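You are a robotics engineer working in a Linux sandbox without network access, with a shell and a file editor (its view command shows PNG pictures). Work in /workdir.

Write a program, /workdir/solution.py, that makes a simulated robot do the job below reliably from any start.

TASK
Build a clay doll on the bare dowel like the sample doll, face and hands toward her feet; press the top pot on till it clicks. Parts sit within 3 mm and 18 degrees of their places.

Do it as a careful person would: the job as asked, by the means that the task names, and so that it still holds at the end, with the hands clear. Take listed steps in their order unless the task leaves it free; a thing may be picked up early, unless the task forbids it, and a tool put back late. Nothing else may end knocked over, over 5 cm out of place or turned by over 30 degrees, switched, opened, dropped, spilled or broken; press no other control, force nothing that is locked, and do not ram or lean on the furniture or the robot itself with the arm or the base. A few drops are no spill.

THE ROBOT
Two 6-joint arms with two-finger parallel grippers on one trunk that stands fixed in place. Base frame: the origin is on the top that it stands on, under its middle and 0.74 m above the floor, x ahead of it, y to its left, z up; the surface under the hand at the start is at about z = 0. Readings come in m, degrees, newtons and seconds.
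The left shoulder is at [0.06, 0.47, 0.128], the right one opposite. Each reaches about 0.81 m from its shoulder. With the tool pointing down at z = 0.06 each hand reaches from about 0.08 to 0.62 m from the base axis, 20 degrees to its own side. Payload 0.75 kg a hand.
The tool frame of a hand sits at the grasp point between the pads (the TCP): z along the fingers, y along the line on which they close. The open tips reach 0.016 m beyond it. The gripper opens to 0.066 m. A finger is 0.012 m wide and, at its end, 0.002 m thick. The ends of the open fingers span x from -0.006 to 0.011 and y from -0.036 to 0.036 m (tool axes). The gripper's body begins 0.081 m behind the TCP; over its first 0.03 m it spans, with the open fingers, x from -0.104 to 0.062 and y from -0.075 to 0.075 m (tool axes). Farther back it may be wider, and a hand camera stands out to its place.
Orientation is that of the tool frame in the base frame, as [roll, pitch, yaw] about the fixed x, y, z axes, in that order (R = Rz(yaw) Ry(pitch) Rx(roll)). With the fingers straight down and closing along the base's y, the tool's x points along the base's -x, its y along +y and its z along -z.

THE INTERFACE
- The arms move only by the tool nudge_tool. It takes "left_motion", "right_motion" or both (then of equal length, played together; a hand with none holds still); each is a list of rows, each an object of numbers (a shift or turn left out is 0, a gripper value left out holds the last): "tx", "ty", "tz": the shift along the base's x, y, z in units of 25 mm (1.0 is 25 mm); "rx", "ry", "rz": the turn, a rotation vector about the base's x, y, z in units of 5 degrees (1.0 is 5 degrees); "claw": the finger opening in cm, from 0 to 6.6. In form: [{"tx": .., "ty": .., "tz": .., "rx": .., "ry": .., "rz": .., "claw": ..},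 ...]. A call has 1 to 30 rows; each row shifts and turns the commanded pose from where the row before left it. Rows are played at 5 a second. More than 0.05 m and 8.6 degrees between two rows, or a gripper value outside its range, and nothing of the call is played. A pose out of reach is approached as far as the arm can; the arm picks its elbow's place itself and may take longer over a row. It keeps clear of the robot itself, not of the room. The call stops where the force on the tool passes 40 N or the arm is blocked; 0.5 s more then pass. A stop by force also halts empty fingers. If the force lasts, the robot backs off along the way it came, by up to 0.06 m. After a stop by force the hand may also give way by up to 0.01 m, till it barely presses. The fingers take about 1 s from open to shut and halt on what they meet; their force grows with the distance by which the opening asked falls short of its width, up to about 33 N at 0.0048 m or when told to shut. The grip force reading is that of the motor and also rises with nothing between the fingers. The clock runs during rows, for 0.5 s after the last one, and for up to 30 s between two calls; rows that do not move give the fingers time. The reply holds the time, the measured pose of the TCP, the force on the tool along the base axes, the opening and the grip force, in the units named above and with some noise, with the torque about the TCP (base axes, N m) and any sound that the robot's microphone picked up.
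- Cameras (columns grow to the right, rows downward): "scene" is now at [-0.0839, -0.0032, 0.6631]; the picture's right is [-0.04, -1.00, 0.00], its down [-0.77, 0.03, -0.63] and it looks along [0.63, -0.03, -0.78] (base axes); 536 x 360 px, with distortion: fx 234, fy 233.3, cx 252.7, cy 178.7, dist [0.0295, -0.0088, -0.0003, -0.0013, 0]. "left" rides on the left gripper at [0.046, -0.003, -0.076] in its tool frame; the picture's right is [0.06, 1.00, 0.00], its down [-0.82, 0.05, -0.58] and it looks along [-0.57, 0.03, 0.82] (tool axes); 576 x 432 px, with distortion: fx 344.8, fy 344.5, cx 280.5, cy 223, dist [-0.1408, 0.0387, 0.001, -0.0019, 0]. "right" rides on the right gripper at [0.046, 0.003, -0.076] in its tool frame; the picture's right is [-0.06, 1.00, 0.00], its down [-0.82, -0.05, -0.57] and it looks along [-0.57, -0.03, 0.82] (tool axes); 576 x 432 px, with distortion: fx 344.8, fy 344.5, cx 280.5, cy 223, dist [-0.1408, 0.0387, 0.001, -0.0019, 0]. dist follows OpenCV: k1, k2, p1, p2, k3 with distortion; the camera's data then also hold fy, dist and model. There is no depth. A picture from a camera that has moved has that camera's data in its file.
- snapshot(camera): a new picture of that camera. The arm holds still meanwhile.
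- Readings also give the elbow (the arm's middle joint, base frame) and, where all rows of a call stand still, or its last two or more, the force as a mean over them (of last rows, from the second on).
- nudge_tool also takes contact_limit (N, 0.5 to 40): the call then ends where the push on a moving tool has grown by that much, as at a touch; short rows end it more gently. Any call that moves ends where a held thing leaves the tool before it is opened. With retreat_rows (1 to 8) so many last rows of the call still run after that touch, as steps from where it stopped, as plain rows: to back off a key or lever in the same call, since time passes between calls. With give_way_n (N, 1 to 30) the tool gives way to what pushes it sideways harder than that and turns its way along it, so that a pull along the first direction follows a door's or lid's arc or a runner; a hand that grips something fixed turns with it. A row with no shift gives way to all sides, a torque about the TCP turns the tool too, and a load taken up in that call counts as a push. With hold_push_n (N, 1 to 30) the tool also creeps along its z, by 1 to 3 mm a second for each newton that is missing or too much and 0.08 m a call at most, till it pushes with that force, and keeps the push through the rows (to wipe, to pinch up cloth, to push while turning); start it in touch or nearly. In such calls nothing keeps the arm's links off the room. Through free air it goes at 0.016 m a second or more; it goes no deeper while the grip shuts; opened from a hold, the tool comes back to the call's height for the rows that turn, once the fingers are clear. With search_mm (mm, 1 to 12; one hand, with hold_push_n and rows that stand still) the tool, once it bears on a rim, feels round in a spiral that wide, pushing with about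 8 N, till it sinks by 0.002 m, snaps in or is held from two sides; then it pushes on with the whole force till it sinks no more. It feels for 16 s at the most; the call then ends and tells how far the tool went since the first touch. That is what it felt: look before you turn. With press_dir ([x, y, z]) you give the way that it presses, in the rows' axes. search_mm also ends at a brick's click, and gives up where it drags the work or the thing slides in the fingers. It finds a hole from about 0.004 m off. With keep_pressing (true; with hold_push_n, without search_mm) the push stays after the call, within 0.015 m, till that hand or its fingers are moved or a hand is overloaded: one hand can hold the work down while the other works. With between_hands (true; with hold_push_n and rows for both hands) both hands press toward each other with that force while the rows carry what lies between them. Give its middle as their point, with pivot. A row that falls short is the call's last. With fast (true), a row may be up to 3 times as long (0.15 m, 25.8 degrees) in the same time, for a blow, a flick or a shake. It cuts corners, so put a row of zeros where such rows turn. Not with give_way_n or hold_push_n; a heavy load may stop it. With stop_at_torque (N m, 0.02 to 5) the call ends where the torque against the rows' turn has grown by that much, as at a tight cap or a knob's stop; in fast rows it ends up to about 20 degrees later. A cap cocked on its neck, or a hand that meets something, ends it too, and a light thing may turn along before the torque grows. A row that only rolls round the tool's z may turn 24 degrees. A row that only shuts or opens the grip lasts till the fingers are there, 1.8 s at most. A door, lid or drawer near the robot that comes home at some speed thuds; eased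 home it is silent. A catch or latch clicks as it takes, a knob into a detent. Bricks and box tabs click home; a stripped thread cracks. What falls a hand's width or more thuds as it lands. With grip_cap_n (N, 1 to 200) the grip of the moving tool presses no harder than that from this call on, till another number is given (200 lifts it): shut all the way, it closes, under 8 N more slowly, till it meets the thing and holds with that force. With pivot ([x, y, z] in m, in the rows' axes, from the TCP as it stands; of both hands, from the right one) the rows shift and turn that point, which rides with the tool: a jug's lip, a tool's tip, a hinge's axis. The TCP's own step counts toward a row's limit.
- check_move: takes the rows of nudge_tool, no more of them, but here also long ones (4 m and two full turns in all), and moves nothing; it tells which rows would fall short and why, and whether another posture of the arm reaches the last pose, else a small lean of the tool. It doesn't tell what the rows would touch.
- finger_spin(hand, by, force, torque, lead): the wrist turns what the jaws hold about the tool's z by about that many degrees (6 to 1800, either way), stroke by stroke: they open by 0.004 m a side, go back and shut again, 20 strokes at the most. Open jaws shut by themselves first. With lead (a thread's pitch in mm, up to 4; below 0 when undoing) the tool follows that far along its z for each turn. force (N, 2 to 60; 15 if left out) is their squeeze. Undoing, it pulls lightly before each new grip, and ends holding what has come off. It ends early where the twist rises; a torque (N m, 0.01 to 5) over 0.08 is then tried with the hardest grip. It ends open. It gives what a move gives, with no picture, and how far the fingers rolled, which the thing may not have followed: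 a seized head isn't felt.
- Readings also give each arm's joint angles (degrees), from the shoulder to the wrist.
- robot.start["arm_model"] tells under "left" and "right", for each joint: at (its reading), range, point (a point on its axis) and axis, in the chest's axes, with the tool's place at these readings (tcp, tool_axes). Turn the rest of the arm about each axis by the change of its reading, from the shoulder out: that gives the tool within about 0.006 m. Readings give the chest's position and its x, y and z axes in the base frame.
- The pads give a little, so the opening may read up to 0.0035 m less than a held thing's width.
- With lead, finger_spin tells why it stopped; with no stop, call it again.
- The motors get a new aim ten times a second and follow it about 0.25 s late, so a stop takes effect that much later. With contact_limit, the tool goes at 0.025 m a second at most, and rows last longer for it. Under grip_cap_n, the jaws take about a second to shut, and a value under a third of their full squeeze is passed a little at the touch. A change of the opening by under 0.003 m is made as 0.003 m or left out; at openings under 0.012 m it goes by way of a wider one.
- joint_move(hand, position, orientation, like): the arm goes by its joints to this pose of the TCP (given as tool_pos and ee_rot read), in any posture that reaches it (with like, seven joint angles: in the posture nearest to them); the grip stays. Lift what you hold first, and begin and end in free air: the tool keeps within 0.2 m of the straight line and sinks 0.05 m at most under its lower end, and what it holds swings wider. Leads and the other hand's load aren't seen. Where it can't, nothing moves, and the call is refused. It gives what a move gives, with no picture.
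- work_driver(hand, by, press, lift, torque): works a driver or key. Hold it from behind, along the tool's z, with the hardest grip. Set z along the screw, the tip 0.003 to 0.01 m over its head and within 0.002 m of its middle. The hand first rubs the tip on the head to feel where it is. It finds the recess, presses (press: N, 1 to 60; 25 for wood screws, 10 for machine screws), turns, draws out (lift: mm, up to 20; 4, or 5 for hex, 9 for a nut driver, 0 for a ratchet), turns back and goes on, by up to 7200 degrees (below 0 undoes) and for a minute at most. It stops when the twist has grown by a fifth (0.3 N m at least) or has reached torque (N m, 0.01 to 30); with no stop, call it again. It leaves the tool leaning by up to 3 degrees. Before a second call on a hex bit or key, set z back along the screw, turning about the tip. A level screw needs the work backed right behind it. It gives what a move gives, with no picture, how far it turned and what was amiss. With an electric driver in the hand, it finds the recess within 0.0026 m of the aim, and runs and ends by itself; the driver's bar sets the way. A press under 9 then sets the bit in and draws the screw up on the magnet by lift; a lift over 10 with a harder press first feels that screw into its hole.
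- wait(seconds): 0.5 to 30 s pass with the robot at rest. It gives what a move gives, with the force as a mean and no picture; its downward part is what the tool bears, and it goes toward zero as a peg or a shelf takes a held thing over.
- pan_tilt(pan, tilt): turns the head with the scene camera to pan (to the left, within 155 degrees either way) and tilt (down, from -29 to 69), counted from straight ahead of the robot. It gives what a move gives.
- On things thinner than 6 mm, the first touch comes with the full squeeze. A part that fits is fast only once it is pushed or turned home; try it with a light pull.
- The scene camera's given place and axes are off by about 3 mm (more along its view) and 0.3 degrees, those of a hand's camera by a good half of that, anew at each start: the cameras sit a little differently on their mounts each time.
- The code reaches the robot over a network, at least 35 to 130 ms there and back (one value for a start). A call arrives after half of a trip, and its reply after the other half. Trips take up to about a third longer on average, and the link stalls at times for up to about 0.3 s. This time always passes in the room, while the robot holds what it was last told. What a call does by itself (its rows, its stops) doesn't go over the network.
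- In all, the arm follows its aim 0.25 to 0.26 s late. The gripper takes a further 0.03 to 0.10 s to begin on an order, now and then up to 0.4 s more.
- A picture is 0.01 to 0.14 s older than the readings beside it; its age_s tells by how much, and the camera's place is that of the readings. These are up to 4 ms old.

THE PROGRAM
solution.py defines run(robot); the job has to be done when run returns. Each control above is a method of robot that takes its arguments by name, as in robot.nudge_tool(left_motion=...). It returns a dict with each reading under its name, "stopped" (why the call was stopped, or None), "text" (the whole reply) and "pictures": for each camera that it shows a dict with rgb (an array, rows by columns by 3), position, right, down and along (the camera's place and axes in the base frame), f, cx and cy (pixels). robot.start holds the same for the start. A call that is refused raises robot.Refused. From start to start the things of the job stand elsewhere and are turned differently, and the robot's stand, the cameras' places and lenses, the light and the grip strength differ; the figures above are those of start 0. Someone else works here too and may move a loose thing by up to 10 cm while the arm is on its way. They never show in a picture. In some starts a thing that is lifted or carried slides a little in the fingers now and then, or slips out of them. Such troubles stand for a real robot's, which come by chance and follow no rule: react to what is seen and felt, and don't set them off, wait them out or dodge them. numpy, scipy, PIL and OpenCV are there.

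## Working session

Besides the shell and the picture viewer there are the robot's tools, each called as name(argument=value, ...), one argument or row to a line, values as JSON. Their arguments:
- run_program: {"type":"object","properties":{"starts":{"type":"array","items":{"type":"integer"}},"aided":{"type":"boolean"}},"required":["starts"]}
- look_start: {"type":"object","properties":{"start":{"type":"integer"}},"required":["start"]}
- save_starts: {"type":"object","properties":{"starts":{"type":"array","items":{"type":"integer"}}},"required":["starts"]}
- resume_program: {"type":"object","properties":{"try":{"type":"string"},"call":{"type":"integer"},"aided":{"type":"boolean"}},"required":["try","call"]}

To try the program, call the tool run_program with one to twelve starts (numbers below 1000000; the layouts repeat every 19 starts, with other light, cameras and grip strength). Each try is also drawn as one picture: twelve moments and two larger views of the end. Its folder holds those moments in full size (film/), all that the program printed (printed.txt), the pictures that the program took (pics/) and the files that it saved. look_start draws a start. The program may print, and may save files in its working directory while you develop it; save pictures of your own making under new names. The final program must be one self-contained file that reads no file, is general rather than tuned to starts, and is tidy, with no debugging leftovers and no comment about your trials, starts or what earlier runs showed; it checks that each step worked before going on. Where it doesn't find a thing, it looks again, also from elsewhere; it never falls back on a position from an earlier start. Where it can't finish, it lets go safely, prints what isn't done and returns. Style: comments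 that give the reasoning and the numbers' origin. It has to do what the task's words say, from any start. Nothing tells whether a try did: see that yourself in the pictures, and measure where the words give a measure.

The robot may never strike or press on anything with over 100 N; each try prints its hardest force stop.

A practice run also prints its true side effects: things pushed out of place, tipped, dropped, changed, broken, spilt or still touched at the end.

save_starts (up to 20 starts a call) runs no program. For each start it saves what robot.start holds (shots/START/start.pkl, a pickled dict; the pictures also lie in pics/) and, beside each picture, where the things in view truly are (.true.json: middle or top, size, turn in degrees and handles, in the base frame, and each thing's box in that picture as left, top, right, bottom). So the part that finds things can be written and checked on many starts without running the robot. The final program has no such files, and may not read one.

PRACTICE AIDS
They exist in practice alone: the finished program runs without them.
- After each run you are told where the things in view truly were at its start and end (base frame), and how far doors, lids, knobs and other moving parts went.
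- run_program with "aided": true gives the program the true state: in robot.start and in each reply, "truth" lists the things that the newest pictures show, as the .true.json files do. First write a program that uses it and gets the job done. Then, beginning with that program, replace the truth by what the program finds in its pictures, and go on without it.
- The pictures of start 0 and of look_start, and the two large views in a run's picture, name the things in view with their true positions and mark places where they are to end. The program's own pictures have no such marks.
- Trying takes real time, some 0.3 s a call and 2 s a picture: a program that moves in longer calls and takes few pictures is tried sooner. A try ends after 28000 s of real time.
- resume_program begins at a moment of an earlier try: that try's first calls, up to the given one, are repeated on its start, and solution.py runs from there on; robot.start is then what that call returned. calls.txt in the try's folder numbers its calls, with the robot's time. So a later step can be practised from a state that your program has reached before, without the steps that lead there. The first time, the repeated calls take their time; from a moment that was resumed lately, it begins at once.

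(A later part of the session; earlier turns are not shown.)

```bash
cd /workdir && cat src/c_vision.py src/d_arm.py
```

```text
# ------------------------------------------------------------------------------------ vision
# Hue and its spread (degrees) and the saturation from which a colour counts, read from pictures
# that were balanced on the grey board.  The bare table has hue 36 and saturation 0.22.
HUES = {"red": (358, 9, 0.30), "orange": (19, 5, 0.55), "tan": (28, 5, 0.34), "wood": (35, 5, 0.24),
        "gold": (43, 5, 0.32), "yellow": (49, 6, 0.58), "green": (130, 22, 0.26), "teal": (182, 16, 0.26),
        "purple": (270, 22, 0.22), "table": (36, 12, 0.15)}
TABLE_TINT = np.array([1.20, 1.09, 0.94])               # the table's colour over the board's
SWELL = 0.3                                             # pixels


def ramp(x, start, end):
    return np.clip((x - start) / (end - start), 0, 1)


def likeness(hsv, colour):
    """How well each pixel fits a named colour, from 0 to 1."""
    hue, saturation, value = hsv[..., 0], hsv[..., 1], hsv[..., 2]
    if colour == "black":
        return ramp(value, 0.6, 0.3)
    if colour == "grey":
        return ramp(saturation, 0.18, 0.08) * ramp(value, 0.3, 0.5)
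    if colour == "white":
        return ramp(saturation, 0.24, 0.14) * ramp(value, 0.6, 1.6)
    middle, spread, least = HUES[colour]
    off = (hue - middle + 180) % 360 - 180
    return np.exp(-0.5 * (off / spread) ** 2) * ramp(saturation, least - 0.08, least + 0.08)


class View:
    """One undistorted picture, the pose of its camera and the things that stood before it."""

    def __init__(self, picture, tint):
        height, width = picture["rgb"].shape[:2]
        self.f = picture["f"]
        self.size = np.array([width + 80, height + 60])         # room for the straightened corners
        self.middle = np.array([picture["cx"] + 40, picture["cy"] + 30])
        lens = np.array([[self.f, 0, picture["cx"]], [0, picture.get("fy", self.f), picture["cy"]], [0, 0, 1]])
        ideal = np.array([[self.f, 0, self.middle[0]], [0, self.f, self.middle[1]], [0, 0, 1]])
        u, v = cv2.initUndistortRectifyMap(lens, np.array(picture.get("dist", np.zeros(5))), None, ideal,
                                           tuple(self.size), cv2.CV_32FC1)
        self.inside = (u > 2) & (u < width - 3) & (v > 2) & (v < height - 3)
        self.inside[[0, -1]] = self.inside[:, [0, -1]] = False
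        smooth = cv2.GaussianBlur(picture["rgb"].astype(np.float32), (0, 0), 0.6)
        self.rgb = cv2.remap(smooth, u, v, cv2.INTER_CUBIC, borderMode=cv2.BORDER_REPLICATE).clip(1, None)
        self.balance(tint)
        self.told = pose_of(picture["position"], Rotation.from_matrix(
            np.transpose([picture[axis] for axis in ("right", "down", "along")])).as_matrix())
        self.arm, self.q, self.hand, self.things = None, None, None, []
        self.slack, self.give = np.zeros(6), leeway(3, 3, 0.3, 0.3)    # the scene camera's stated error

    def balance(self, tint):
        self.rgb /= np.float32(tint)
        self.hsv = cv2.cvtColor(self.rgb, cv2.COLOR_RGB2HSV)

    @property
    def pose(self):
        return moved(self.arm.tool_at(self.q) @ self.arm.mount if self.arm else self.told, self.slack)

    def pixels(self, local):
        return self.middle + self.f * local[..., :2] / np.maximum(local[..., 2:], 1e-3)

    def project(self, points):
        return self.pixels(apply(inv(self.pose), points))

    def lookup(self, image, uv, outside):
        u, v = np.moveaxis(np.clip(np.round(uv), 0, self.size - 1).astype(int), -1, 0)
        return np.where(self.inside[v, u], image[v, u], outside)

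    def paint(self, things):
        """Draw the things from far to near, and the camera's own fingers over them.

        Returns, for each pixel, the index of the piece that shows there (-1: none), and for each
        piece (thing, piece, corners of its outline in the thing's frame, the same in the camera's).
        """
        to_camera, found = inv(self.pose), []
        placed = [(thing, to_camera @ thing.pose) for thing in things]
        if self.hand and self.hand not in things:
            placed.append((self.hand, inv(self.arm.mount)))
        for thing, T in placed:
            for piece in thing.pieces:
                centre = T[:3, :3] @ piece.centre + T[:3, 3]
                local = apply(T, piece.points)
                facing = piece.normals is None or (piece.normals @ T[:3, :3].T * local).sum(1) < 0
                ahead = np.flatnonzero((local[:, 2] > 0.01) & facing)
                uv = self.pixels(local[ahead]).astype(np.float32)
                if len(uv) < 3 or (uv.max(0) < 0).any() or (uv.min(0) > self.size).any():
                    continue
                hull = ahead[cv2.convexHull(uv, returnPoints=False)[:, 0]]
                distance = {"board": np.inf, "fingers": 0}.get(thing.name, norm(centre))
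                found.append((distance, (thing, piece, piece.points[hull], local[hull])))
        drawn = [entry for _, entry in sorted(found, key=lambda pair: -pair[0])]
        index = np.full(self.inside.shape, -1, np.int16)
        for k, (_, _, _, local) in enumerate(drawn):
            cv2.fillConvexPoly(index, np.round(self.pixels(local) * 8).astype(np.int32), k, shift=3)
        return index, drawn

    def outline(self, index, drawn, k):
        """Points spaced along the visible outline of piece k: model point, pixel, outward normal."""
        thing, piece, corners, local = drawn[k]
        uv = self.pixels(local)
        sides = np.roll(uv, -1, 0) - uv
        lengths = norm(sides, axis=1) + 1e-9
        run = np.r_[0, np.cumsum(lengths)]
        along = np.arange(1.5, run[-1], np.clip(run[-1] / 60, 3, 7))
        a = np.searchsorted(run, along) - 1
        b, t = (a + 1) % len(uv), ((along - run[a]) / lengths[a])[:, None]
        at, normal = uv[a] + t * sides[a], sides[a, ::-1] * [1, -1] / lengths[a, None]
        t = t * local[a, 2:] / (t * local[a, 2:] + (1 - t) * local[b, 2:])      # perspective
        beyond = self.lookup(index, at + 3 * normal, k + 1)
        shows = (self.lookup(index, at - 1.2 * normal, -1) == k) & (beyond <= k)
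        if piece.normals is None:           # solids of one colour run into each other without an edge
            shows &= ~np.isin(beyond, [j for j, (t, p, _, _) in enumerate(drawn) if t is thing and p.colour == piece.colour])
        return (corners[a] + t * (corners[b] - corners[a]))[shows], at[shows], normal[shows]

    def find_edges(self, at, normal, colour, reach):
        """Look along each normal for the sharpest change, preferring one at which `colour` ends.

        Returns the offsets in pixels and a weight for each (0: no edge there).
        """
        s = np.arange(-reach - 2.5, reach + 2.6, 0.5)
        grid = (at[:, None] + normal[:, None] * s[:, None]).astype(np.float32)
        rgb = cv2.remap(self.rgb, grid[..., 0], grid[..., 1], cv2.INTER_LINEAR, borderMode=cv2.BORDER_REPLICATE)
        like = likeness(cv2.cvtColor(rgb, cv2.COLOR_RGB2HSV), colour)
        ending = np.clip(like[:, :-10] + like[:, 2:-8] - like[:, 8:-2] - like[:, 10:], 0, 2) / 2
        change = norm(rgb[:, 2:] - rgb[:, :-2], axis=2) / (rgb.mean((1, 2))[:, None] + 0.2)
        before, here, after, s = change[:, 3:-5], change[:, 4:-4], change[:, 5:-3], s[5:-5]
        merit = np.sqrt(here) * (ending + 0.2) * np.exp(-0.5 * (s / reach) ** 2)
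        merit *= (here >= before) & (here > after) & (here > 0.03)
        best = np.arange(len(at)), merit.argmax(1)
        vertex = 0.25 * (before - after)[best] / np.minimum((before - 2 * here + after)[best], -1e-6)
        weight = (merit[best] > 0) * ramp(here[best], 0.02, 0.12) * (0.4 + 0.6 * ramp(ending[best], 0, 0.5))
        return s[best[1]] + np.clip(vertex, -0.5, 0.5), weight

    def turn_onto(self, things):
        """Turn the camera, by up to 9 degrees, so that the things' bold colours lie where they show."""
        angles = np.arange(-9, 9.1, 0.5) * DEG
        turns = Rotation.from_rotvec(np.stack(np.meshgrid(angles, angles, angles[::3]), -1).reshape(-1, 3))
        score = 0
        for colour in ("red", "yellow", "teal", "purple", "orange", "green"):
            marks = [apply(t.pose, p.centre[None])[0] for t in things for p in t.pieces
                     if p.colour == colour and p.normals is None and np.ptp(p.points[:, 2]) > 8 * MM]
            blurred = cv2.GaussianBlur(likeness(self.hsv, colour), (0, 0), 10)
            local = apply(inv(self.pose), np.array(marks)) @ turns.as_matrix()
            score = score + self.lookup(blurred, self.pixels(local), 0).sum(1)
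        self.slack = self.slack + np.r_[0, 0, 0, self.pose[:3, :3] @ turns[int(np.argmax(score))].as_rotvec()]

    def in_hand(self):
        """The same picture described in the tool frame; the fingers hide nothing that lies between them."""
        view = copy(self)
        view.arm, view.hand, view.told, view.things = None, None, self.arm.mount, []
        view.slack, view.give = np.zeros(6), np.full(6, 1e-6)
        return view

    def sightings(self, wanted, reach):
        """Edges of the wanted things: for each, rows of model point, plane through the camera, weight."""
        index, drawn = self.paint(self.things)
        rows = {}
        for k, (thing, piece, _, _) in enumerate(drawn):
            if thing in wanted:
                points, at, normal = self.outline(index, drawn, k)
                if len(points):
                    offset, weight = self.find_edges(at, normal, piece.colour, reach)
                    plane = np.c_[normal, -(((at - self.middle) * normal).sum(1) + offset) / self.f]
                    rows.setdefault(thing, []).append(np.c_[points, plane, weight])
        return {thing: np.vstack(found) for thing, found in rows.items()}


def misfit(view, camera, thing, rows):
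    """Distances in pixels from model points to their edges, and their gradients in space."""
    points = apply(thing.pose, rows[:, :3])
    rays = points - camera[:3, 3]
    gradient = rows[:, 3:6] @ camera[:3, :3].T * (view.f / (rays @ camera[:3, 2]))[:, None]
    error = (gradient * rays).sum(1)
    return error, gradient - np.outer(error / (rays @ camera[:3, 2]), camera[:3, 2]), points


def adjust(views, things, reaches, arm=None):
    """Move the things, the cameras (within their slack) and an arm's errors till the outlines fit.

    Edges are sought within each of `reaches` pixels in turn.  The fit is Gauss-Newton with Cauchy
    weights, so that shadows, glare and whatever hides a thing count for little.  Returns for each
    thing the share of its outline that lies within a pixel of an edge.
    """
    column = {key: 6 * k for k, key in enumerate(things + views)}
    last = 6 * len(column)
    give = np.concatenate([key.give for key in column] + ([ARM_GIVE] if arm else []))
    for reach in reaches:
        seen = [(view, view.sightings(things, reach)) for view in views]
        for scale in (reach / 2, reach / 3, reach / 4):
            state = np.concatenate([step_to(t.home, t.pose) for t in things] + [v.slack for v in views]
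                                   + ([arm.errors] if arm else []))
            hessian, slope = np.diag(give ** -2.0), state / give ** 2
            tally = {thing: np.array([0, 1e-9]) for thing in things}
            for view, found in seen:
                camera, with_arm = view.pose, arm is not None and view.arm is arm
                sway = arm.camera_sway(view.q) if with_arm else None
                for thing, rows in found.items():
                    error, gradient, points = misfit(view, camera, thing, rows)
                    tally[thing] += np.sum((np.abs(error) < 1) & (rows[:, 6] > 0.2)), len(rows)
                    by_camera = -np.c_[gradient, np.cross(points - camera[:3, 3], gradient)]
                    J = np.c_[gradient, np.cross(points - thing.pose[:3, 3], gradient), by_camera]
                    used = np.r_[column[thing]:column[thing] + 6, column[view]:column[view] + 6]
                    if with_arm:
                        J, used = np.c_[J, by_camera @ sway], np.r_[used, last:len(give)]
                    # Edges are good to half a pixel, but neighbours err alike: at most 40 count in full.
                    weight = rows[:, 6] / (1 + (error / scale) ** 2) * min(1, 40 / len(rows)) / 0.5 ** 2
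                    # Blur and shading swell or shrink a whole outline, which must not pass for distance.
                    common, firmness = J.T @ weight, weight.sum() + 1 / SWELL ** 2
                    hessian[np.ix_(used, used)] += J.T @ (J * weight[:, None]) - np.outer(common, common) / firmness
                    slope[used] += J.T @ (weight * error) - common * (weight @ error) / firmness
            step = -np.linalg.solve(hessian, slope)
            for thing in things:
                thing.pose = moved(thing.pose, step[column[thing]:][:6])
            for view in views:
                view.slack = view.slack + step[column[view]:][:6]
            if arm:
                arm.errors = arm.errors + step[last:]
    return {thing: good / count for thing, (good, count) in tally.items()}


# --------------------------------------------------------------------------------- detection
GRID = np.stack(np.meshgrid(np.arange(-0.05, 0.70, 0.003), np.arange(-0.55, 0.55, 0.003)), -1).reshape(-1, 2)


def spot_scores(view, colour, points, radius, hidden=None):
    """For each point: how much better a blob of that radius there fits the colour than its surroundings.

    NaN where the point is out of the picture or mostly hidden.
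    """
    shows = np.float32(view.inside if hidden is None else view.inside & ~hidden)
    sums = cv2.integral(np.dstack([likeness(view.hsv, colour) * shows, shows]), sdepth=cv2.CV_64F)
    local = apply(inv(view.pose), points)
    uv, size = view.pixels(local) + 0.5, view.f * radius / np.maximum(local[:, 2:], 0.03)

    def box(half):
        (u0, v0), (u1, v1) = (np.clip(np.round(uv + s * half), 0, view.size).astype(int).T for s in (-1, 1))
        return sums[v1, u1] - sums[v0, u1] - sums[v1, u0] + sums[v0, u0]

    inner = box(0.8 * size)
    outer = box(1.7 * size) - box(1.15 * size)
    score = inner[:, 0] / (inner[:, 1] + 1) - outer[:, 0] / (outer[:, 1] + 1)
    return np.where(inner[:, 1] > 0.5 * (1.6 * size[:, 0]) ** 2, score, np.nan)


def find_board(view):
    """The board's pose: the rectangle of its size that is grey inside and has table all round."""
    cell, best = 0.005, (-np.inf, None)
    steps = np.arange(-110, 111) * cell
    plan = np.dstack([*np.meshgrid(steps, steps, indexing="ij"), np.zeros((221, 221))])
    maps = np.dstack([likeness(view.hsv, "grey"), likeness(view.hsv, "table")])
    inner = np.round(BOARD[1::-1] / cell).astype(int)
    for yaw in np.arange(-90, 90, 1.5) * DEG:
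        frame = shift(0.3, 0, BOARD[2]) @ turn(2, yaw)
        uv = view.project(apply(frame, plan))
        grey, table = (np.float32(view.lookup(maps[..., k], uv, 0)) for k in (0, 1))
        around = cv2.boxFilter(table, -1, tuple(inner + 8), normalize=False) \
            - cv2.boxFilter(table, -1, tuple(inner), normalize=False)
        score = cv2.boxFilter(grey, -1, tuple(inner)) * around
        if score.max() > best[0]:
            best = score.max(), frame @ shift(*plan.reshape(-1, 3)[score.argmax()]) @ shift(0, 0, -BOARD[2])
    return best[1]


def median_colour(view, points, hidden=None):
    uv = view.project(points)
    shows = view.lookup(view.inside if hidden is None else ~hidden, uv, False)
    u, v = np.round(uv[shows]).astype(int).T
    return np.median(view.rgb[v, u], 0) if len(u) > 20 else None


# -------------------------------------------------------------------------------------- arms
OPEN = 66 * MM
# An arm's errors: six joint offsets (sized after the stated 2 to 6 degrees), a small shift and turn
# of the hand, and a shift of the whole arm.
ARM_GIVE = np.r_[np.array([1, 1, 1, 4, 4, 4]) * DEG, leeway(3, 3, 0.25, 0.01), np.full(3, 12 * MM)]
# Measured by moving each joint to and fro: how far it trails its command for friction, and how far
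# it yields to a torque (per N m).
TRAIL = np.array([0.22, 0.5, 0.45, 0.08, 0.05, 0.2]) * DEG
YIELD = np.array([0, 0.15, 0.14, 0.5, 0.3, 0]) * DEG


class Trouble(Exception):
    """A step did not work."""


def sag(side, q, push=0):
    """What to add to joint commands for the arm's weight (masses usual for such an arm) and a push down."""
    elbow, wrist, tool = links(side, q + np.vstack([np.zeros(6), 1e-4 * np.eye(6)]))
    energy = 9.81 * (0.77 * elbow[:, 2, 3] + 0.63 * wrist[:, 2, 3] + 0.6 * (tool @ [-0.025, 0, -0.09, 1])[:, 2])
    energy -= push * tool[:, 2, 3]
    return YIELD * (energy[1:] - energy[0]) / 1e-4


def spaced(start, end, count):
    return np.linspace(np.array(start, float), np.array(end, float), count)


def hand_balls(opening):
    """The hand as balls (x, y, z, radius) in the tool frame, from its stated extent and pictures of it."""
    blade = np.vstack([spaced(tip, root, 9) for tip, root in zip(FINGER[:4], FINGER[4:])])
    blade = np.vstack([np.c_[blade, np.zeros(len(blade))], spaced((-8, 20, -66, 17), (15, 20, -66, 17), 2)])
    blade[:, 1] += opening / 2 / MM
    return MM * np.vstack([
        blade, blade * [1, -1, 1, 1],
        spaced((-8, -62, -96, 15), (-8, 62, -96, 15), 7), spaced((10, -62, -96, 15), (10, 62, -96, 15), 7),  # rail
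        spaced((54, -12, -72, 2), (54, 12, -72, 2), 4), spaced((60, -12, -83, 2), (60, 12, -83, 2), 4),      # camera
        spaced((40, 0, -90, 17), (25, 0, -110, 17), 2),
        spaced((-102, -20, -97, 2), (-102, 20, -97, 2), 7), spaced((-90, -10, -113, 14), (-90, 10, -113, 14), 3),
        spaced((-75, 0, -122, 22), (-35, 0, -120, 22), 3),                                      # housing on top
        spaced((0, 0, -125, 34), (0, 0, -200, 34), 4)])                                         # motor and wrist


class Arm:
    """One arm: its readings, its calibration and moves that allow for its soft joints.

    Joint angles are always those of the readings; tool poses are always the true ones.
    """

    def __init__(self, robot, side):
        self.robot, self.side = robot, side
        self.errors, self.calibrated = np.zeros(len(ARM_GIVE)), False
        self.tint, self.held = None, None           # `held` is a Thing posed in the tool frame
        self.clicked = False
        self.read(robot.start)
        self.mount = self.told_mount = inv(self.reading) @ View(robot.start["pictures"][side], 1).told
        self.take_rest()

    def read(self, reply):
        axes = Rotation.from_euler("xyz", reply[self.side + "_ee_rot"], degrees=True).as_matrix()
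        self.reading = pose_of(reply[self.side + "_tool_pos"], axes)
        self.q = joints_for(self.side, self.reading)
        self.opening = reply[self.side + "_grip_width"]
        self.clicked |= "click" in reply.get("text", "").lower()
        self.reply = reply

    def tool_at(self, q, errors=None):
        errors = self.errors if errors is None else errors
        return shift(*errors[12:]) @ links(self.side, q + errors[:6])[2] @ moved(np.eye(4), errors[6:12])

    def joints_at(self, T):
        nominal = shift(*-self.errors[12:]) @ T @ inv(moved(np.eye(4), self.errors[6:12]))
        return joints_for(self.side, nominal) - self.errors[:6]

    @property
    def tool(self):
        return self.tool_at(self.q)

    def camera_sway(self, q):
        """How the camera's pose depends on each of the arm's errors."""
        here = self.tool_at(q) @ self.mount
        return np.transpose([step_to(here, self.tool_at(q, self.errors + e) @ self.mount) / 1e-5
                             for e in 1e-5 * np.eye(len(self.errors))])

    def balls(self, q, opening=None, held=None):
        """Centres (..., n, 3) and radii of balls that cover the hand, what it holds and the links."""
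        hand = hand_balls(self.opening if opening is None else opening)
        if held:
            hand = np.vstack([hand, np.c_[apply(held.pose, RIMS[held.name]), np.zeros(len(RIMS[held.name]))]])
        elbow, wrist, _ = links(self.side, q + self.errors[:6])
        limbs = np.concatenate([apply(wrist, spaced((0, 0, 0), (0, 0, -FOREARM), 6)),
                                apply(elbow, spaced((-UPPER_ARM[0], 0, 0), np.negative(UPPER_ARM), 6)[:3])], -2)
        centres = np.concatenate([apply(self.tool_at(q), hand[:, :3]), limbs + self.errors[12:]], -2)
        return centres, np.r_[hand[:, 3], np.full(9, 0.04)]

    def play(self, goals, claw=None, push=None):
        """Move through joint goals, one a row, each led by the friction and sag expected there.

        `push` is a new force straight down, in newtons, which the rows build up evenly.
        """
        rows, pushes = [], np.linspace(self.push, self.push if push is None else push, len(goals) + 1)[1:]
        for q, self.push in zip(goals, pushes):
            self.way = np.where(np.abs(q - self.goal) > 0.02 * DEG, np.sign(q - self.goal), self.way)
            self.goal = q
            pose = links(self.side, q + self.bias + self.way * TRAIL + sag(self.side, q, self.push))[2]
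            step = step_to(self.command, pose) / np.repeat([0.025, 5 * DEG], 3)
            rows.append(dict(zip(("tx", "ty", "tz", "rx", "ry", "rz"), map(float, step))))
            self.command = pose
        rows.append({"tx": 0.0} if claw is None else {"claw": float(np.clip(claw * 100, 0, 6.6))})
        for first in range(0, len(rows), 30):
            try:
                self.read(self.robot.nudge_tool(**{self.side + "_motion": rows[first:first + 30]}))
                stopped = self.reply["stopped"]
            except self.robot.Refused as refusal:
                stopped = refusal
            if stopped:
                self.take_rest()
                raise Trouble(f"the {self.side} arm was stopped: {stopped}")

    def take_rest(self):
        """Assume that the robot aims at the pose that it is in."""
        self.goal, self.bias, self.way, self.push = self.q, np.zeros(6), np.zeros(6), 0
        self.command = links(self.side, self.q + sag(self.side, self.q))[2]

    def follow(self, waypoints, pace=0.03):
        """Run through joint waypoints at `pace` metres a row, easing in and out."""
        path = np.vstack([spaced(a, b, 40)[1:] for a, b in zip([self.goal, *waypoints], waypoints)])
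        path = np.vstack([self.goal, path])
        tools = self.tool_at(path)
        turns = Rotation.from_matrix(tools[1:, :3, :3] @ np.swapaxes(tools[:-1, :3, :3], 1, 2)).magnitude()
        effort = np.max([norm(np.diff(tools[:, :3, 3], axis=0), axis=1) / pace, turns / (pace * 200 * DEG),
                         np.abs(np.diff(path, axis=0)).max(1) / (pace * 300 * DEG)], 0)
        run = np.r_[0, np.cumsum(effort + 1e-9)]
        strides = np.r_[0.5, np.ones(int(run[-1])), 0.5, 0.2]
        stops = np.cumsum(strides) / strides.sum() * run[-1]
        self.play(np.transpose([np.interp(stops, run, joint) for joint in path.T]))

    def line(self, start, end, stride):
        """Joint goals for a straight move of the tool, `stride` metres apart."""
        step = step_to(start, end)
        count = int(max(norm(step[:3]) / stride, norm(step[3:]) / (stride * 250 * DEG))) + 1
        return self.joints_at(np.array([moved(start, step * k / count) for k in range(1, count + 1)]))

    def slide(self, end, stride=0.008, push=None):
        goals = self.line(self.tool_at(self.goal), end, stride)
        if np.isnan(goals).any():
            raise Trouble("a straight move is out of reach")
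        self.play(goals, push=push)

    def take_stock(self):
        """In free air, a shortfall beyond what friction explains shows that the robot's aim is not ours.

        That is so after a move that the robot cut short.
        """
        off = step_to(links(self.side, self.goal)[2], self.reading)
        note("stock", "", off / np.repeat([MM, DEG], 3))
        if norm(off[:3]) > 8 * MM or norm(off[3:]) > 2 * DEG:
            self.command = moved(self.command, off)
            self.play([self.goal] * 2)

    def learn(self):
        """Fold most of what the joints fell short by into the commands to come."""
        self.bias += 0.8 * (self.goal - self.q)

    def trim(self, point, place, across, within=0.6 * MM):
        """Bring a point of the tool frame to a place, as measured along the two directions `across`.

        Joints 4 and 5 alone do it: they have the least friction, so they follow a correction of a
        fraction of a millimetre.  Returns how far off the point still is.
        """
        nudges = 1e-4 * np.array([np.zeros(6), [0, 0, 0, 1, 0, -np.cos(self.q[4])], [0, 0, 0, 0, 1, 0]])
        for last in (False, False, False, True):
            offs = (place - (self.tool_at(self.q + nudges) @ np.r_[point, 1])[:, :3]) @ np.transpose(across)
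            if last or norm(offs[0]) < within:
                return norm(offs[0])
            J, off = (offs[0] - offs[1:]).T / 1e-4, offs[0] * min(0.8, 2.5 * MM / norm(offs[0]))
            self.bias += np.linalg.solve(J.T @ J + 0.04 ** 2 * np.eye(2), J.T @ off) @ nudges[1:] / 1e-4
            self.play([self.goal])

    def creep(self, end, stride=0.003):
        """Move slowly to a pose, and learn on the way what it takes to get there to a millimetre."""
        self.learn()
        self.slide(end, stride)

    def bear_down(self, end, most, stride=0.003):
        """Creep straight down, turning what the last move fell short by into a push of `most` N at most.

        Aiming the soft arm ever deeper would also push sideways, and tip the loose stand.
        """
        aim = self.tool_at(self.goal)
        lag = self.tool[2, 3] - aim[2, 3]
        give = self.tool[2, 3] - self.tool_at(self.q + sag(self.side, self.q, 1) - sag(self.side, self.q))[2, 3]
        self.bias += 0.8 * np.nan_to_num(self.joints_at(raised(aim, lag)) - self.q)
        self.slide(end, stride, np.clip(self.push + min(0.8 * lag / give, 5), -5, most))

    def relax(self):
        """Stop pushing, and stay where the tool has got to."""
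        self.goal, self.way = self.q, np.zeros(6)
        self.play([self.goal] * (1 + int(abs(self.push) / 5)), push=0)

    def grip(self, opening):
        self.play([], claw=opening)

    def view(self, picture):
        view = View(picture, 1 if self.tint is None else self.tint)
        view.arm, view.q = self, joints_for(self.side, view.told @ inv(self.told_mount))
        view.give = leeway(0.3, 0.3, 0.08, 0.08)     # what the error model leaves unexplained
        view.hand = Thing("fingers", np.eye(4), pieces=fingers(self.opening))
        return view

    def find_mount(self, views):
        """Place the camera on the hand by where the fingers show in its pictures."""
        found = []
        for view in views:
            hand, others = view.hand, view.things
            hand.pose = hand.home = view.pose @ inv(self.mount)
            hand.give, view.things = leeway(4, 4, 0.01, 0.01), [hand]
            adjust([view], [hand], (20, 10, 5, 2))
            found.append((inv(hand.pose) @ view.pose)[:3, 3])
            view.things, view.slack = others, np.zeros(6)
        self.mount = pose_of(np.median(found, 0), self.mount[:3, :3])

    def snapshot(self):
        return self.view(self.robot.snapshot(camera=self.side)["pictures"][self.side])


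def rims(name):
    """A few points round a part that stand for it when it is carried."""
    points = np.vstack([piece.points for piece in SHAPES[name]])
    ways = rings([(0.3, -1), (1, -1), (1, 0), (1, 1)], 8)
    return points[np.unique((points @ ways.T).argmax(0))]


RIMS = {name: rims(name) for name in ORDER}
```

```bash
cd /workdir && cat src/e_bench.py
```

```text
# ------------------------------------------------------------------------------------- bench
RADII = dict(zip(ORDER, np.array([28.5, 24.3, 17, 12.5, 19.5, 15, 21.5, 15]) * MM))
# The robot's own fixed parts as upright cylinders (x, y, radius, top), measured in the scene
# picture: the camera pole with its foot, and each arm's plate, turret and shoulder.
FIXTURES = [(-0.02, 0, 0.052, 0.09), (-0.035, 0, 0.04, 0.75)] + [
    (0.06, y, radius, top) for y in (-0.47, 0.47) for radius, top in ((0.11, 0.015), (0.068, 0.085), (0.048, 0.17))]
WALL = 0.64                                 # a wall stands just beyond the left arm's plate
RESTS = {"right": shift(0.30, -0.50, 0.30) @ pointing(0, 70 * DEG),
         "left": shift(0.30, 0.50, 0.30) @ pointing(0, 70 * DEG)}
SIGHT = np.array([-np.sin(19 * DEG), 0, np.cos(19 * DEG)])     # from a hand's camera, past the fingertips


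def cylinders(thing, stacked=0):
    """Upright cylinders (x, y, radius, top) that cover a thing; `stacked` parts are on the stand."""
    x, y, z = thing.pose[:3, 3]
    if thing.name == "stand":
        feet = thing.pose @ [36 * MM, 0, 21 * MM, 1]
        return [(x, y, 45 * MM, z + BASE_HEIGHT), (*feet[:2], 13 * MM, feet[2]), (x, y, 3 * MM, z + DOWEL_TOP)] + [
            (x, y, norm(RIMS[name][:, :2], axis=1).max(), z + SEATS[name] + HEIGHTS[name]) for name in ORDER[:stacked]]
    if thing.name == "sample":              # a card leans on its base
        return [(x, y, 58 * MM, z + 32 * MM), (x, y, 33 * MM, z + 228 * MM)]
    points = apply(thing.pose, RIMS[thing.name])
    middle = (points.min(0) + points.max(0))[:2] / 2
    return [(*middle, norm(points[:, :2] - middle, axis=1).max(), points[:, 2].max())]


class Bench:
    """What is known about the work place, and the ways of looking at it and moving about in it."""

    def __init__(self, robot):
        self.robot = robot
        self.right, self.left = self.arms = [Arm(robot, "right"), Arm(robot, "left")]
        self.tint = self.board = self.stand = self.sample = self.overview = None
        self.parts = {}                     # loose parts by name
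        self.stacked = 0                    # how many parts are on the dowel
        self.random = np.random.default_rng(0)

    @property
    def things(self):
        return [t for t in (self.board, self.stand, self.sample, *self.parts.values()) if t]

    def ground(self, points):
        """Height of the board or the table under the points."""
        local = (points[..., :2] - self.board.pose[:2, 3]) @ self.board.pose[:2, :2]
        return np.where((np.abs(local) < BOARD[:2] / 2).all(-1), BOARD[2], 0)

    def level(self, places, radius):
        """Whether there is no edge of the board within `radius` of the places."""
        return np.ptp(self.ground(places[..., None, :2] + rings([(radius, 0)], 12)[:, :2]), axis=-1) == 0

    # ------------------------------------------------------------------------------- moving

    def obstacles(self, ignore=None):
        return FIXTURES + [c for t in self.things[1:] if t is not ignore for c in cylinders(t, self.stacked)]

    def clearance(self, arm, q, opening=None, held=None, ignore=None, close=False):
        """Least distance of the arm from anything, for each set of joint angles; -1 out of range.

        In `close` work the fingers are placed by sight, and a millimetre above what a part rests on
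        is as good as a centimetre elsewhere.
        """
        valid = ((q > JOINTS_LOW) & (q < JOINTS_HIGH)).all(-1)
        result = np.full(valid.shape, -1.0)
        centres, radii = arm.balls(q[valid], opening, held)
        x, y, z = np.moveaxis(np.float32(centres), -1, 0)
        worth = np.where((radii == 0) & close, 15, 1)
        if self.stand is None:              # nothing seen yet: all but the upper arm stays above the dolls
            gap = np.where(np.arange(len(radii)) < len(radii) - 3, z - 0.24, 1)
        else:
            local = np.abs((centres[..., :2] - self.board.pose[:2, 3]) @ self.board.pose[:2, :2]) - BOARD[:2] / 2
            gap = np.minimum(z * worth, np.maximum(local.max(-1), (z - BOARD[2]) * worth))
        gap = np.minimum(gap, WALL - y)
        for cx, cy, radius, top in self.obstacles(ignore):
            beside, above = np.hypot(x - cx, y - cy) - radius, z - top
            if self.stand and (cx, cy) == tuple(self.stand.pose[:2, 3]):
                above = above * worth
            gap = np.minimum(gap, np.hypot(beside.clip(0), above.clip(0)) + np.maximum(beside, above).clip(None, 0))
        other = self.left if arm is self.right else self.right
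        others, other_radii = other.balls(other.q)
        bulky, mine = other_radii > 0.02, radii > 0.012
        apart = norm(centres[:, mine, None] - others[bulky], axis=-1) - other_radii[bulky] - 0.06
        gap[:, mine] = np.minimum(gap[:, mine], apart.min(-1))
        result[valid] = (gap - radii).min(-1)
        return result

    def route(self, arm, goal):
        """Joint waypoints that keep clear of everything: the shortest way through a few trial postures."""
        def clear(q):
            return self.clearance(arm, q, held=arm.held)

        ends = np.array([arm.goal, goal])
        margin = 0.02 if arm.calibrated else 0.04
        margins = np.minimum(margin, clear(ends) - 2 * MM)
        tools = arm.tool_at(ends)
        nodes = arm.joints_at(np.array([raised(T, height) for T in tools for height in (0.03, 0.07, 0.14, 0.22)]))
        for spread in (0.5, 1, 1.5):
            steps = self.random.normal([0, 0, 0.14, 0, 0, 0], spread * np.array([0.05, 0.05, 0.08, 0.3, 0.3, 0.3]), (60, 6))
            between = ends[0] + self.random.random((60, 1)) * (ends[1] - ends[0])
            nodes = np.vstack([nodes, arm.joints_at(np.array([moved(T, step) for T in tools for step in steps])),
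                               between + self.random.normal(0, 0.3 * spread, (60, 6))])
            nodes = nodes[clear(nodes) > margin]
            every = np.vstack([ends, nodes])
            cost = norm((every[:, None] - every) * [1, 1, 0.8, 0.3, 0.4, 0.15], axis=-1) + 0.02
            passed = set()
            for _ in range(250):
                lengths, before = dijkstra(cost, indices=1, return_predecessors=True)
                if not np.isfinite(lengths[0]):
                    break
                path = [0]
                while path[-1] != 1:
                    path.append(before[path[-1]])
                for a, b in set(zip(path, path[1:])) - passed:
                    q = spaced(every[a], every[b], int(cost[a, b] / 0.025) + 3)
                    way = np.linspace(0, cost[a, b], len(q))
                    # Close to either end the margin need not be wider than it is at that end.
                    need = np.minimum(margins[0] + 0.1 * way if a == 0 else margin,
                                      margins[1] + 0.1 * way[::-1] if b == 1 else margin)
                    if (clear(q) < np.minimum(need, margin)).any():
                        cost[a, b] = cost[b, a] = np.inf
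                        break
                    passed.add((a, b))
                else:
                    return list(every[path[1:]])
        raise Trouble(f"no free way for the {arm.side} arm")

    def travel(self, arm, pose):
        goal = arm.joints_at(pose)
        if np.isnan(goal).any():
            raise Trouble(f"a place is out of the {arm.side} arm's reach")
        if np.abs(goal - arm.goal).max() > 0.1 * DEG:
            arm.bias = np.zeros(6)
            arm.follow(self.route(arm, goal), 0.02 if arm.held else 0.032)
            arm.take_stock()

    def rest(self, arm):
        self.travel(arm, RESTS[arm.side])

    def lookouts(self, arm, target, distances, pitches, margin):
        """Free tool poses, and their joint angles, from which the camera has a clear sight of the target."""
        headings = bearing(target - SHOULDERS[arm.side][:3, 3]) + np.arange(-180, 180, 15) * DEG
        axes = pointing(*(a.ravel() for a in np.meshgrid(headings, np.array(pitches) * DEG)))
        poses = np.vstack([shift(*target) @ axes @ shift(*-(arm.mount[:3, 3] + d * SIGHT)) for d in distances])
        q = arm.joints_at(poses)
        good = self.clearance(arm, q, OPEN) > margin
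        rays = target + np.linspace(0.1, 1, 20)[:, None] * ((poses @ arm.mount)[:, None, :3, 3] - target)
        for x, y, radius, top in FIXTURES + cylinders(self.sample) + cylinders(self.stand, self.stacked)[3:]:
            if np.hypot(target[0] - x, target[1] - y) > radius:
                good &= ~((np.hypot(rays[..., 0] - x, rays[..., 1] - y) < radius + 0.015) & (rays[..., 2] < top)).any(1)
        return poses[good], q[good]

    # ------------------------------------------------------------------------------ looking

    def look(self, arm=None):
        """A new picture from an arm's camera, or else the scene camera's."""
        view = arm.snapshot() if arm else View(self.robot.snapshot(camera="scene")["pictures"]["scene"],
                                               1 if self.tint is None else self.tint)
        view.things = self.things
        if not arm:
            view.things = view.things + [self.body(a) for a in self.arms]
            if self.overview:
                view.slack = self.overview.slack
        return view

    @staticmethod
    def body(arm):
        """The arm as a thing that hides others from the scene camera."""
        centres, radii = arm.balls(arm.q)
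        around = rings([(0, -1), (1, -0.5), (1, 0.5), (0, 1)], 6)
        cloud = (centres[:, None] + (radii[:, None, None] + 0.015) * around) / MM
        return Thing("arm", np.eye(4), pieces=[Piece("black", np.vstack(cloud[span]))
                                               for span in (slice(0, -9), slice(-9, -3), slice(-4, None))])

    def spot(self, name, views, near=None, within=0.15):
        """The likeliest place of a thing's foot, by its colours in all of the views, and its score."""
        places = GRID if near is None else GRID[norm(GRID - near[:2], axis=1) < within]
        for x, y, radius, _ in FIXTURES:
            places = places[np.hypot(places[:, 0] - x, places[:, 1] - y) > radius]
        feet = np.c_[places, self.ground(places)]
        total, count = np.zeros(len(feet)), np.zeros(len(feet))
        for view in views:
            index, drawn = view.paint([t for t in view.things + self.things if t.name not in ("board", name)])
            hidden = cv2.dilate(np.uint8(index >= 0), np.ones((5, 5), np.uint8)) > 0

            def blob(colour, height, radius):
                return spot_scores(view, colour, feet + [0, 0, height], radius, hidden)

            if name == "sample":
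                score = np.mean([blob(SHAPES[n][0].colour, SEATS[n] + HEIGHTS[n] / 2, RADII[n])
                                 for n in ("skirt", "frill", "bodice", "large pot", "small pot")], 0)
            elif name == "stand":
                score = blob("white", BASE_HEIGHT, 42 * MM) + np.nan_to_num(np.mean(
                    [blob("wood", height, 4 * MM) for height in (0.04, 0.07, 0.1, 0.13, 0.16, 0.19)], 0))
            else:
                score = blob(SHAPES[name][0].colour, HEIGHTS[name] / 2, RADII[name])
                if name == "head":          # black alone might be a shadow
                    score = 2 * np.sqrt(score.clip(0) * blob("tan", HEIGHTS[name] / 2, RADII[name]).clip(0.02))
            total, count = total + np.nan_to_num(score), count + np.isfinite(score)
        score = total / np.maximum(count, 1)
        return feet[score.argmax()], score.max()

    def survey(self):
        """Raise the arms out of the way and find the board, the two stands and the parts."""
        for arm in self.arms:
            if arm.tool[2, 3] < 0.285:
                arm.slide(raised(arm.tool, 0.285 - arm.tool[2, 3]), 0.02)
        for arm in self.arms:
            self.rest(arm)
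        for pan, tilt in ((0, 58), (0, 66), (20, 55), (-20, 55)):
            self.robot.pan_tilt(pan=pan, tilt=tilt)
            self.tint = self.board = self.stand = self.sample = None
            view = self.look()
            # The reddest third of the near surface is bare table; that gives a first colour balance.
            near = np.c_[GRID, np.zeros(len(GRID))][(GRID[:, 0] < 0.35) & (np.abs(GRID[:, 1]) < 0.35)][::7]
            warmth = view.lookup(view.rgb[..., 0] / view.rgb[..., 2], view.project(near), 0)
            self.tint = median_colour(view, near[warmth > np.percentile(warmth, 65)]) / TABLE_TINT
            view.balance(self.tint)
            self.board = Thing("board", find_board(view), leeway(10, 0.2, 0.05, 3))
            grey = median_colour(view, apply(self.board.pose, 0.9 * SHAPES["board"][0].points))
            view.balance(grey)
            self.tint = self.tint * grey
            foot, sample_score = self.spot("sample", [view])
            self.sample = Thing("sample", shift(*foot), STANDING)
            foot, stand_score = self.spot("stand", [view], self.board.pose[:3, 3], 0.3)
            self.stand = Thing("stand", shift(*foot), STANDING)
            if min(sample_score, stand_score) > 0.2:
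                break
        else:
            raise Trouble("the stand and the sample doll were not found")
        # The boldest colours first: each part found is masked out for the fainter ones.
        for name in ("frill", "skirt", "large pot", "pad", "bodice", "small pot", "head", "necklace"):
            foot, score = self.spot(name, [view])
            if score > 0.25:
                self.parts[name] = Thing(name, shift(*foot), leeway(10, 3, 8, 90))
        view.things = self.things + view.things[-2:]
        self.overview = view

    def calibrate(self, arm, count=8):
        """Find an arm's errors from pictures of the bench taken in postures that differ widely."""
        nearest = self.stand if arm is self.right else self.sample
        found = [self.lookouts(arm, target, (0.22, 0.30), (45, 60, 75, 90, 105), 0.045)
                 for target in (self.stand.pose[:3, 3] + [0, 0, 0.04], nearest.pose[:3, 3] + [0, 0, 0.09])]
        poses, q = (np.concatenate(column) for column in zip(*found))
        chosen = [np.abs(q - q.mean(0)).sum(1).argmin()]
        while len(chosen) < count:
            chosen.append(norm((q[:, None] - q[chosen]) * [1, 2, 2, 0.7, 1, 0.5], axis=-1).min(1).argmax())
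        views = []
        for k in sorted(chosen, key=lambda k: q[k, 5]):
            try:
                self.travel(arm, poses[k])
            except Trouble:
                continue
            views.append(self.look(arm))
        return self.fit_arm(arm, views)

    def fit_arm(self, arm, views):
        top = apply(self.board.pose, SHAPES["board"][0].points * [0.8, 0.9, 1])
        greys = [median_colour(view, top, view.paint(view.things)[0] > 0) for view in views]
        arm.tint = np.median([grey for grey in greys if grey is not None], 0)
        for view in views:
            view.balance(arm.tint)
        arm.find_mount(views)
        marks = [t for t in self.things if t.name not in FACING]
        if self.right.calibrated:           # the second arm joins the first one's frame
            marks, views_too = [t for t in marks if t.name not in ORDER], []
            for thing in marks:
                thing.home, thing.give = thing.pose, leeway(0.5, 0.2, 0.05, 1)
        else:
            views_too = [self.overview]
            adjust(views_too, marks, (4, 3, 2))
        for reaches in ((20, 14), (14, 10, 7)):
            for view in views:
                view.slack = np.zeros(6)
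                view.turn_onto(self.things)
            adjust(views_too + views, marks, reaches, arm)
        shares = adjust(views_too + views, marks, (5, 3, 2, 2), arm)
        arm.calibrated = True
        return shares
```

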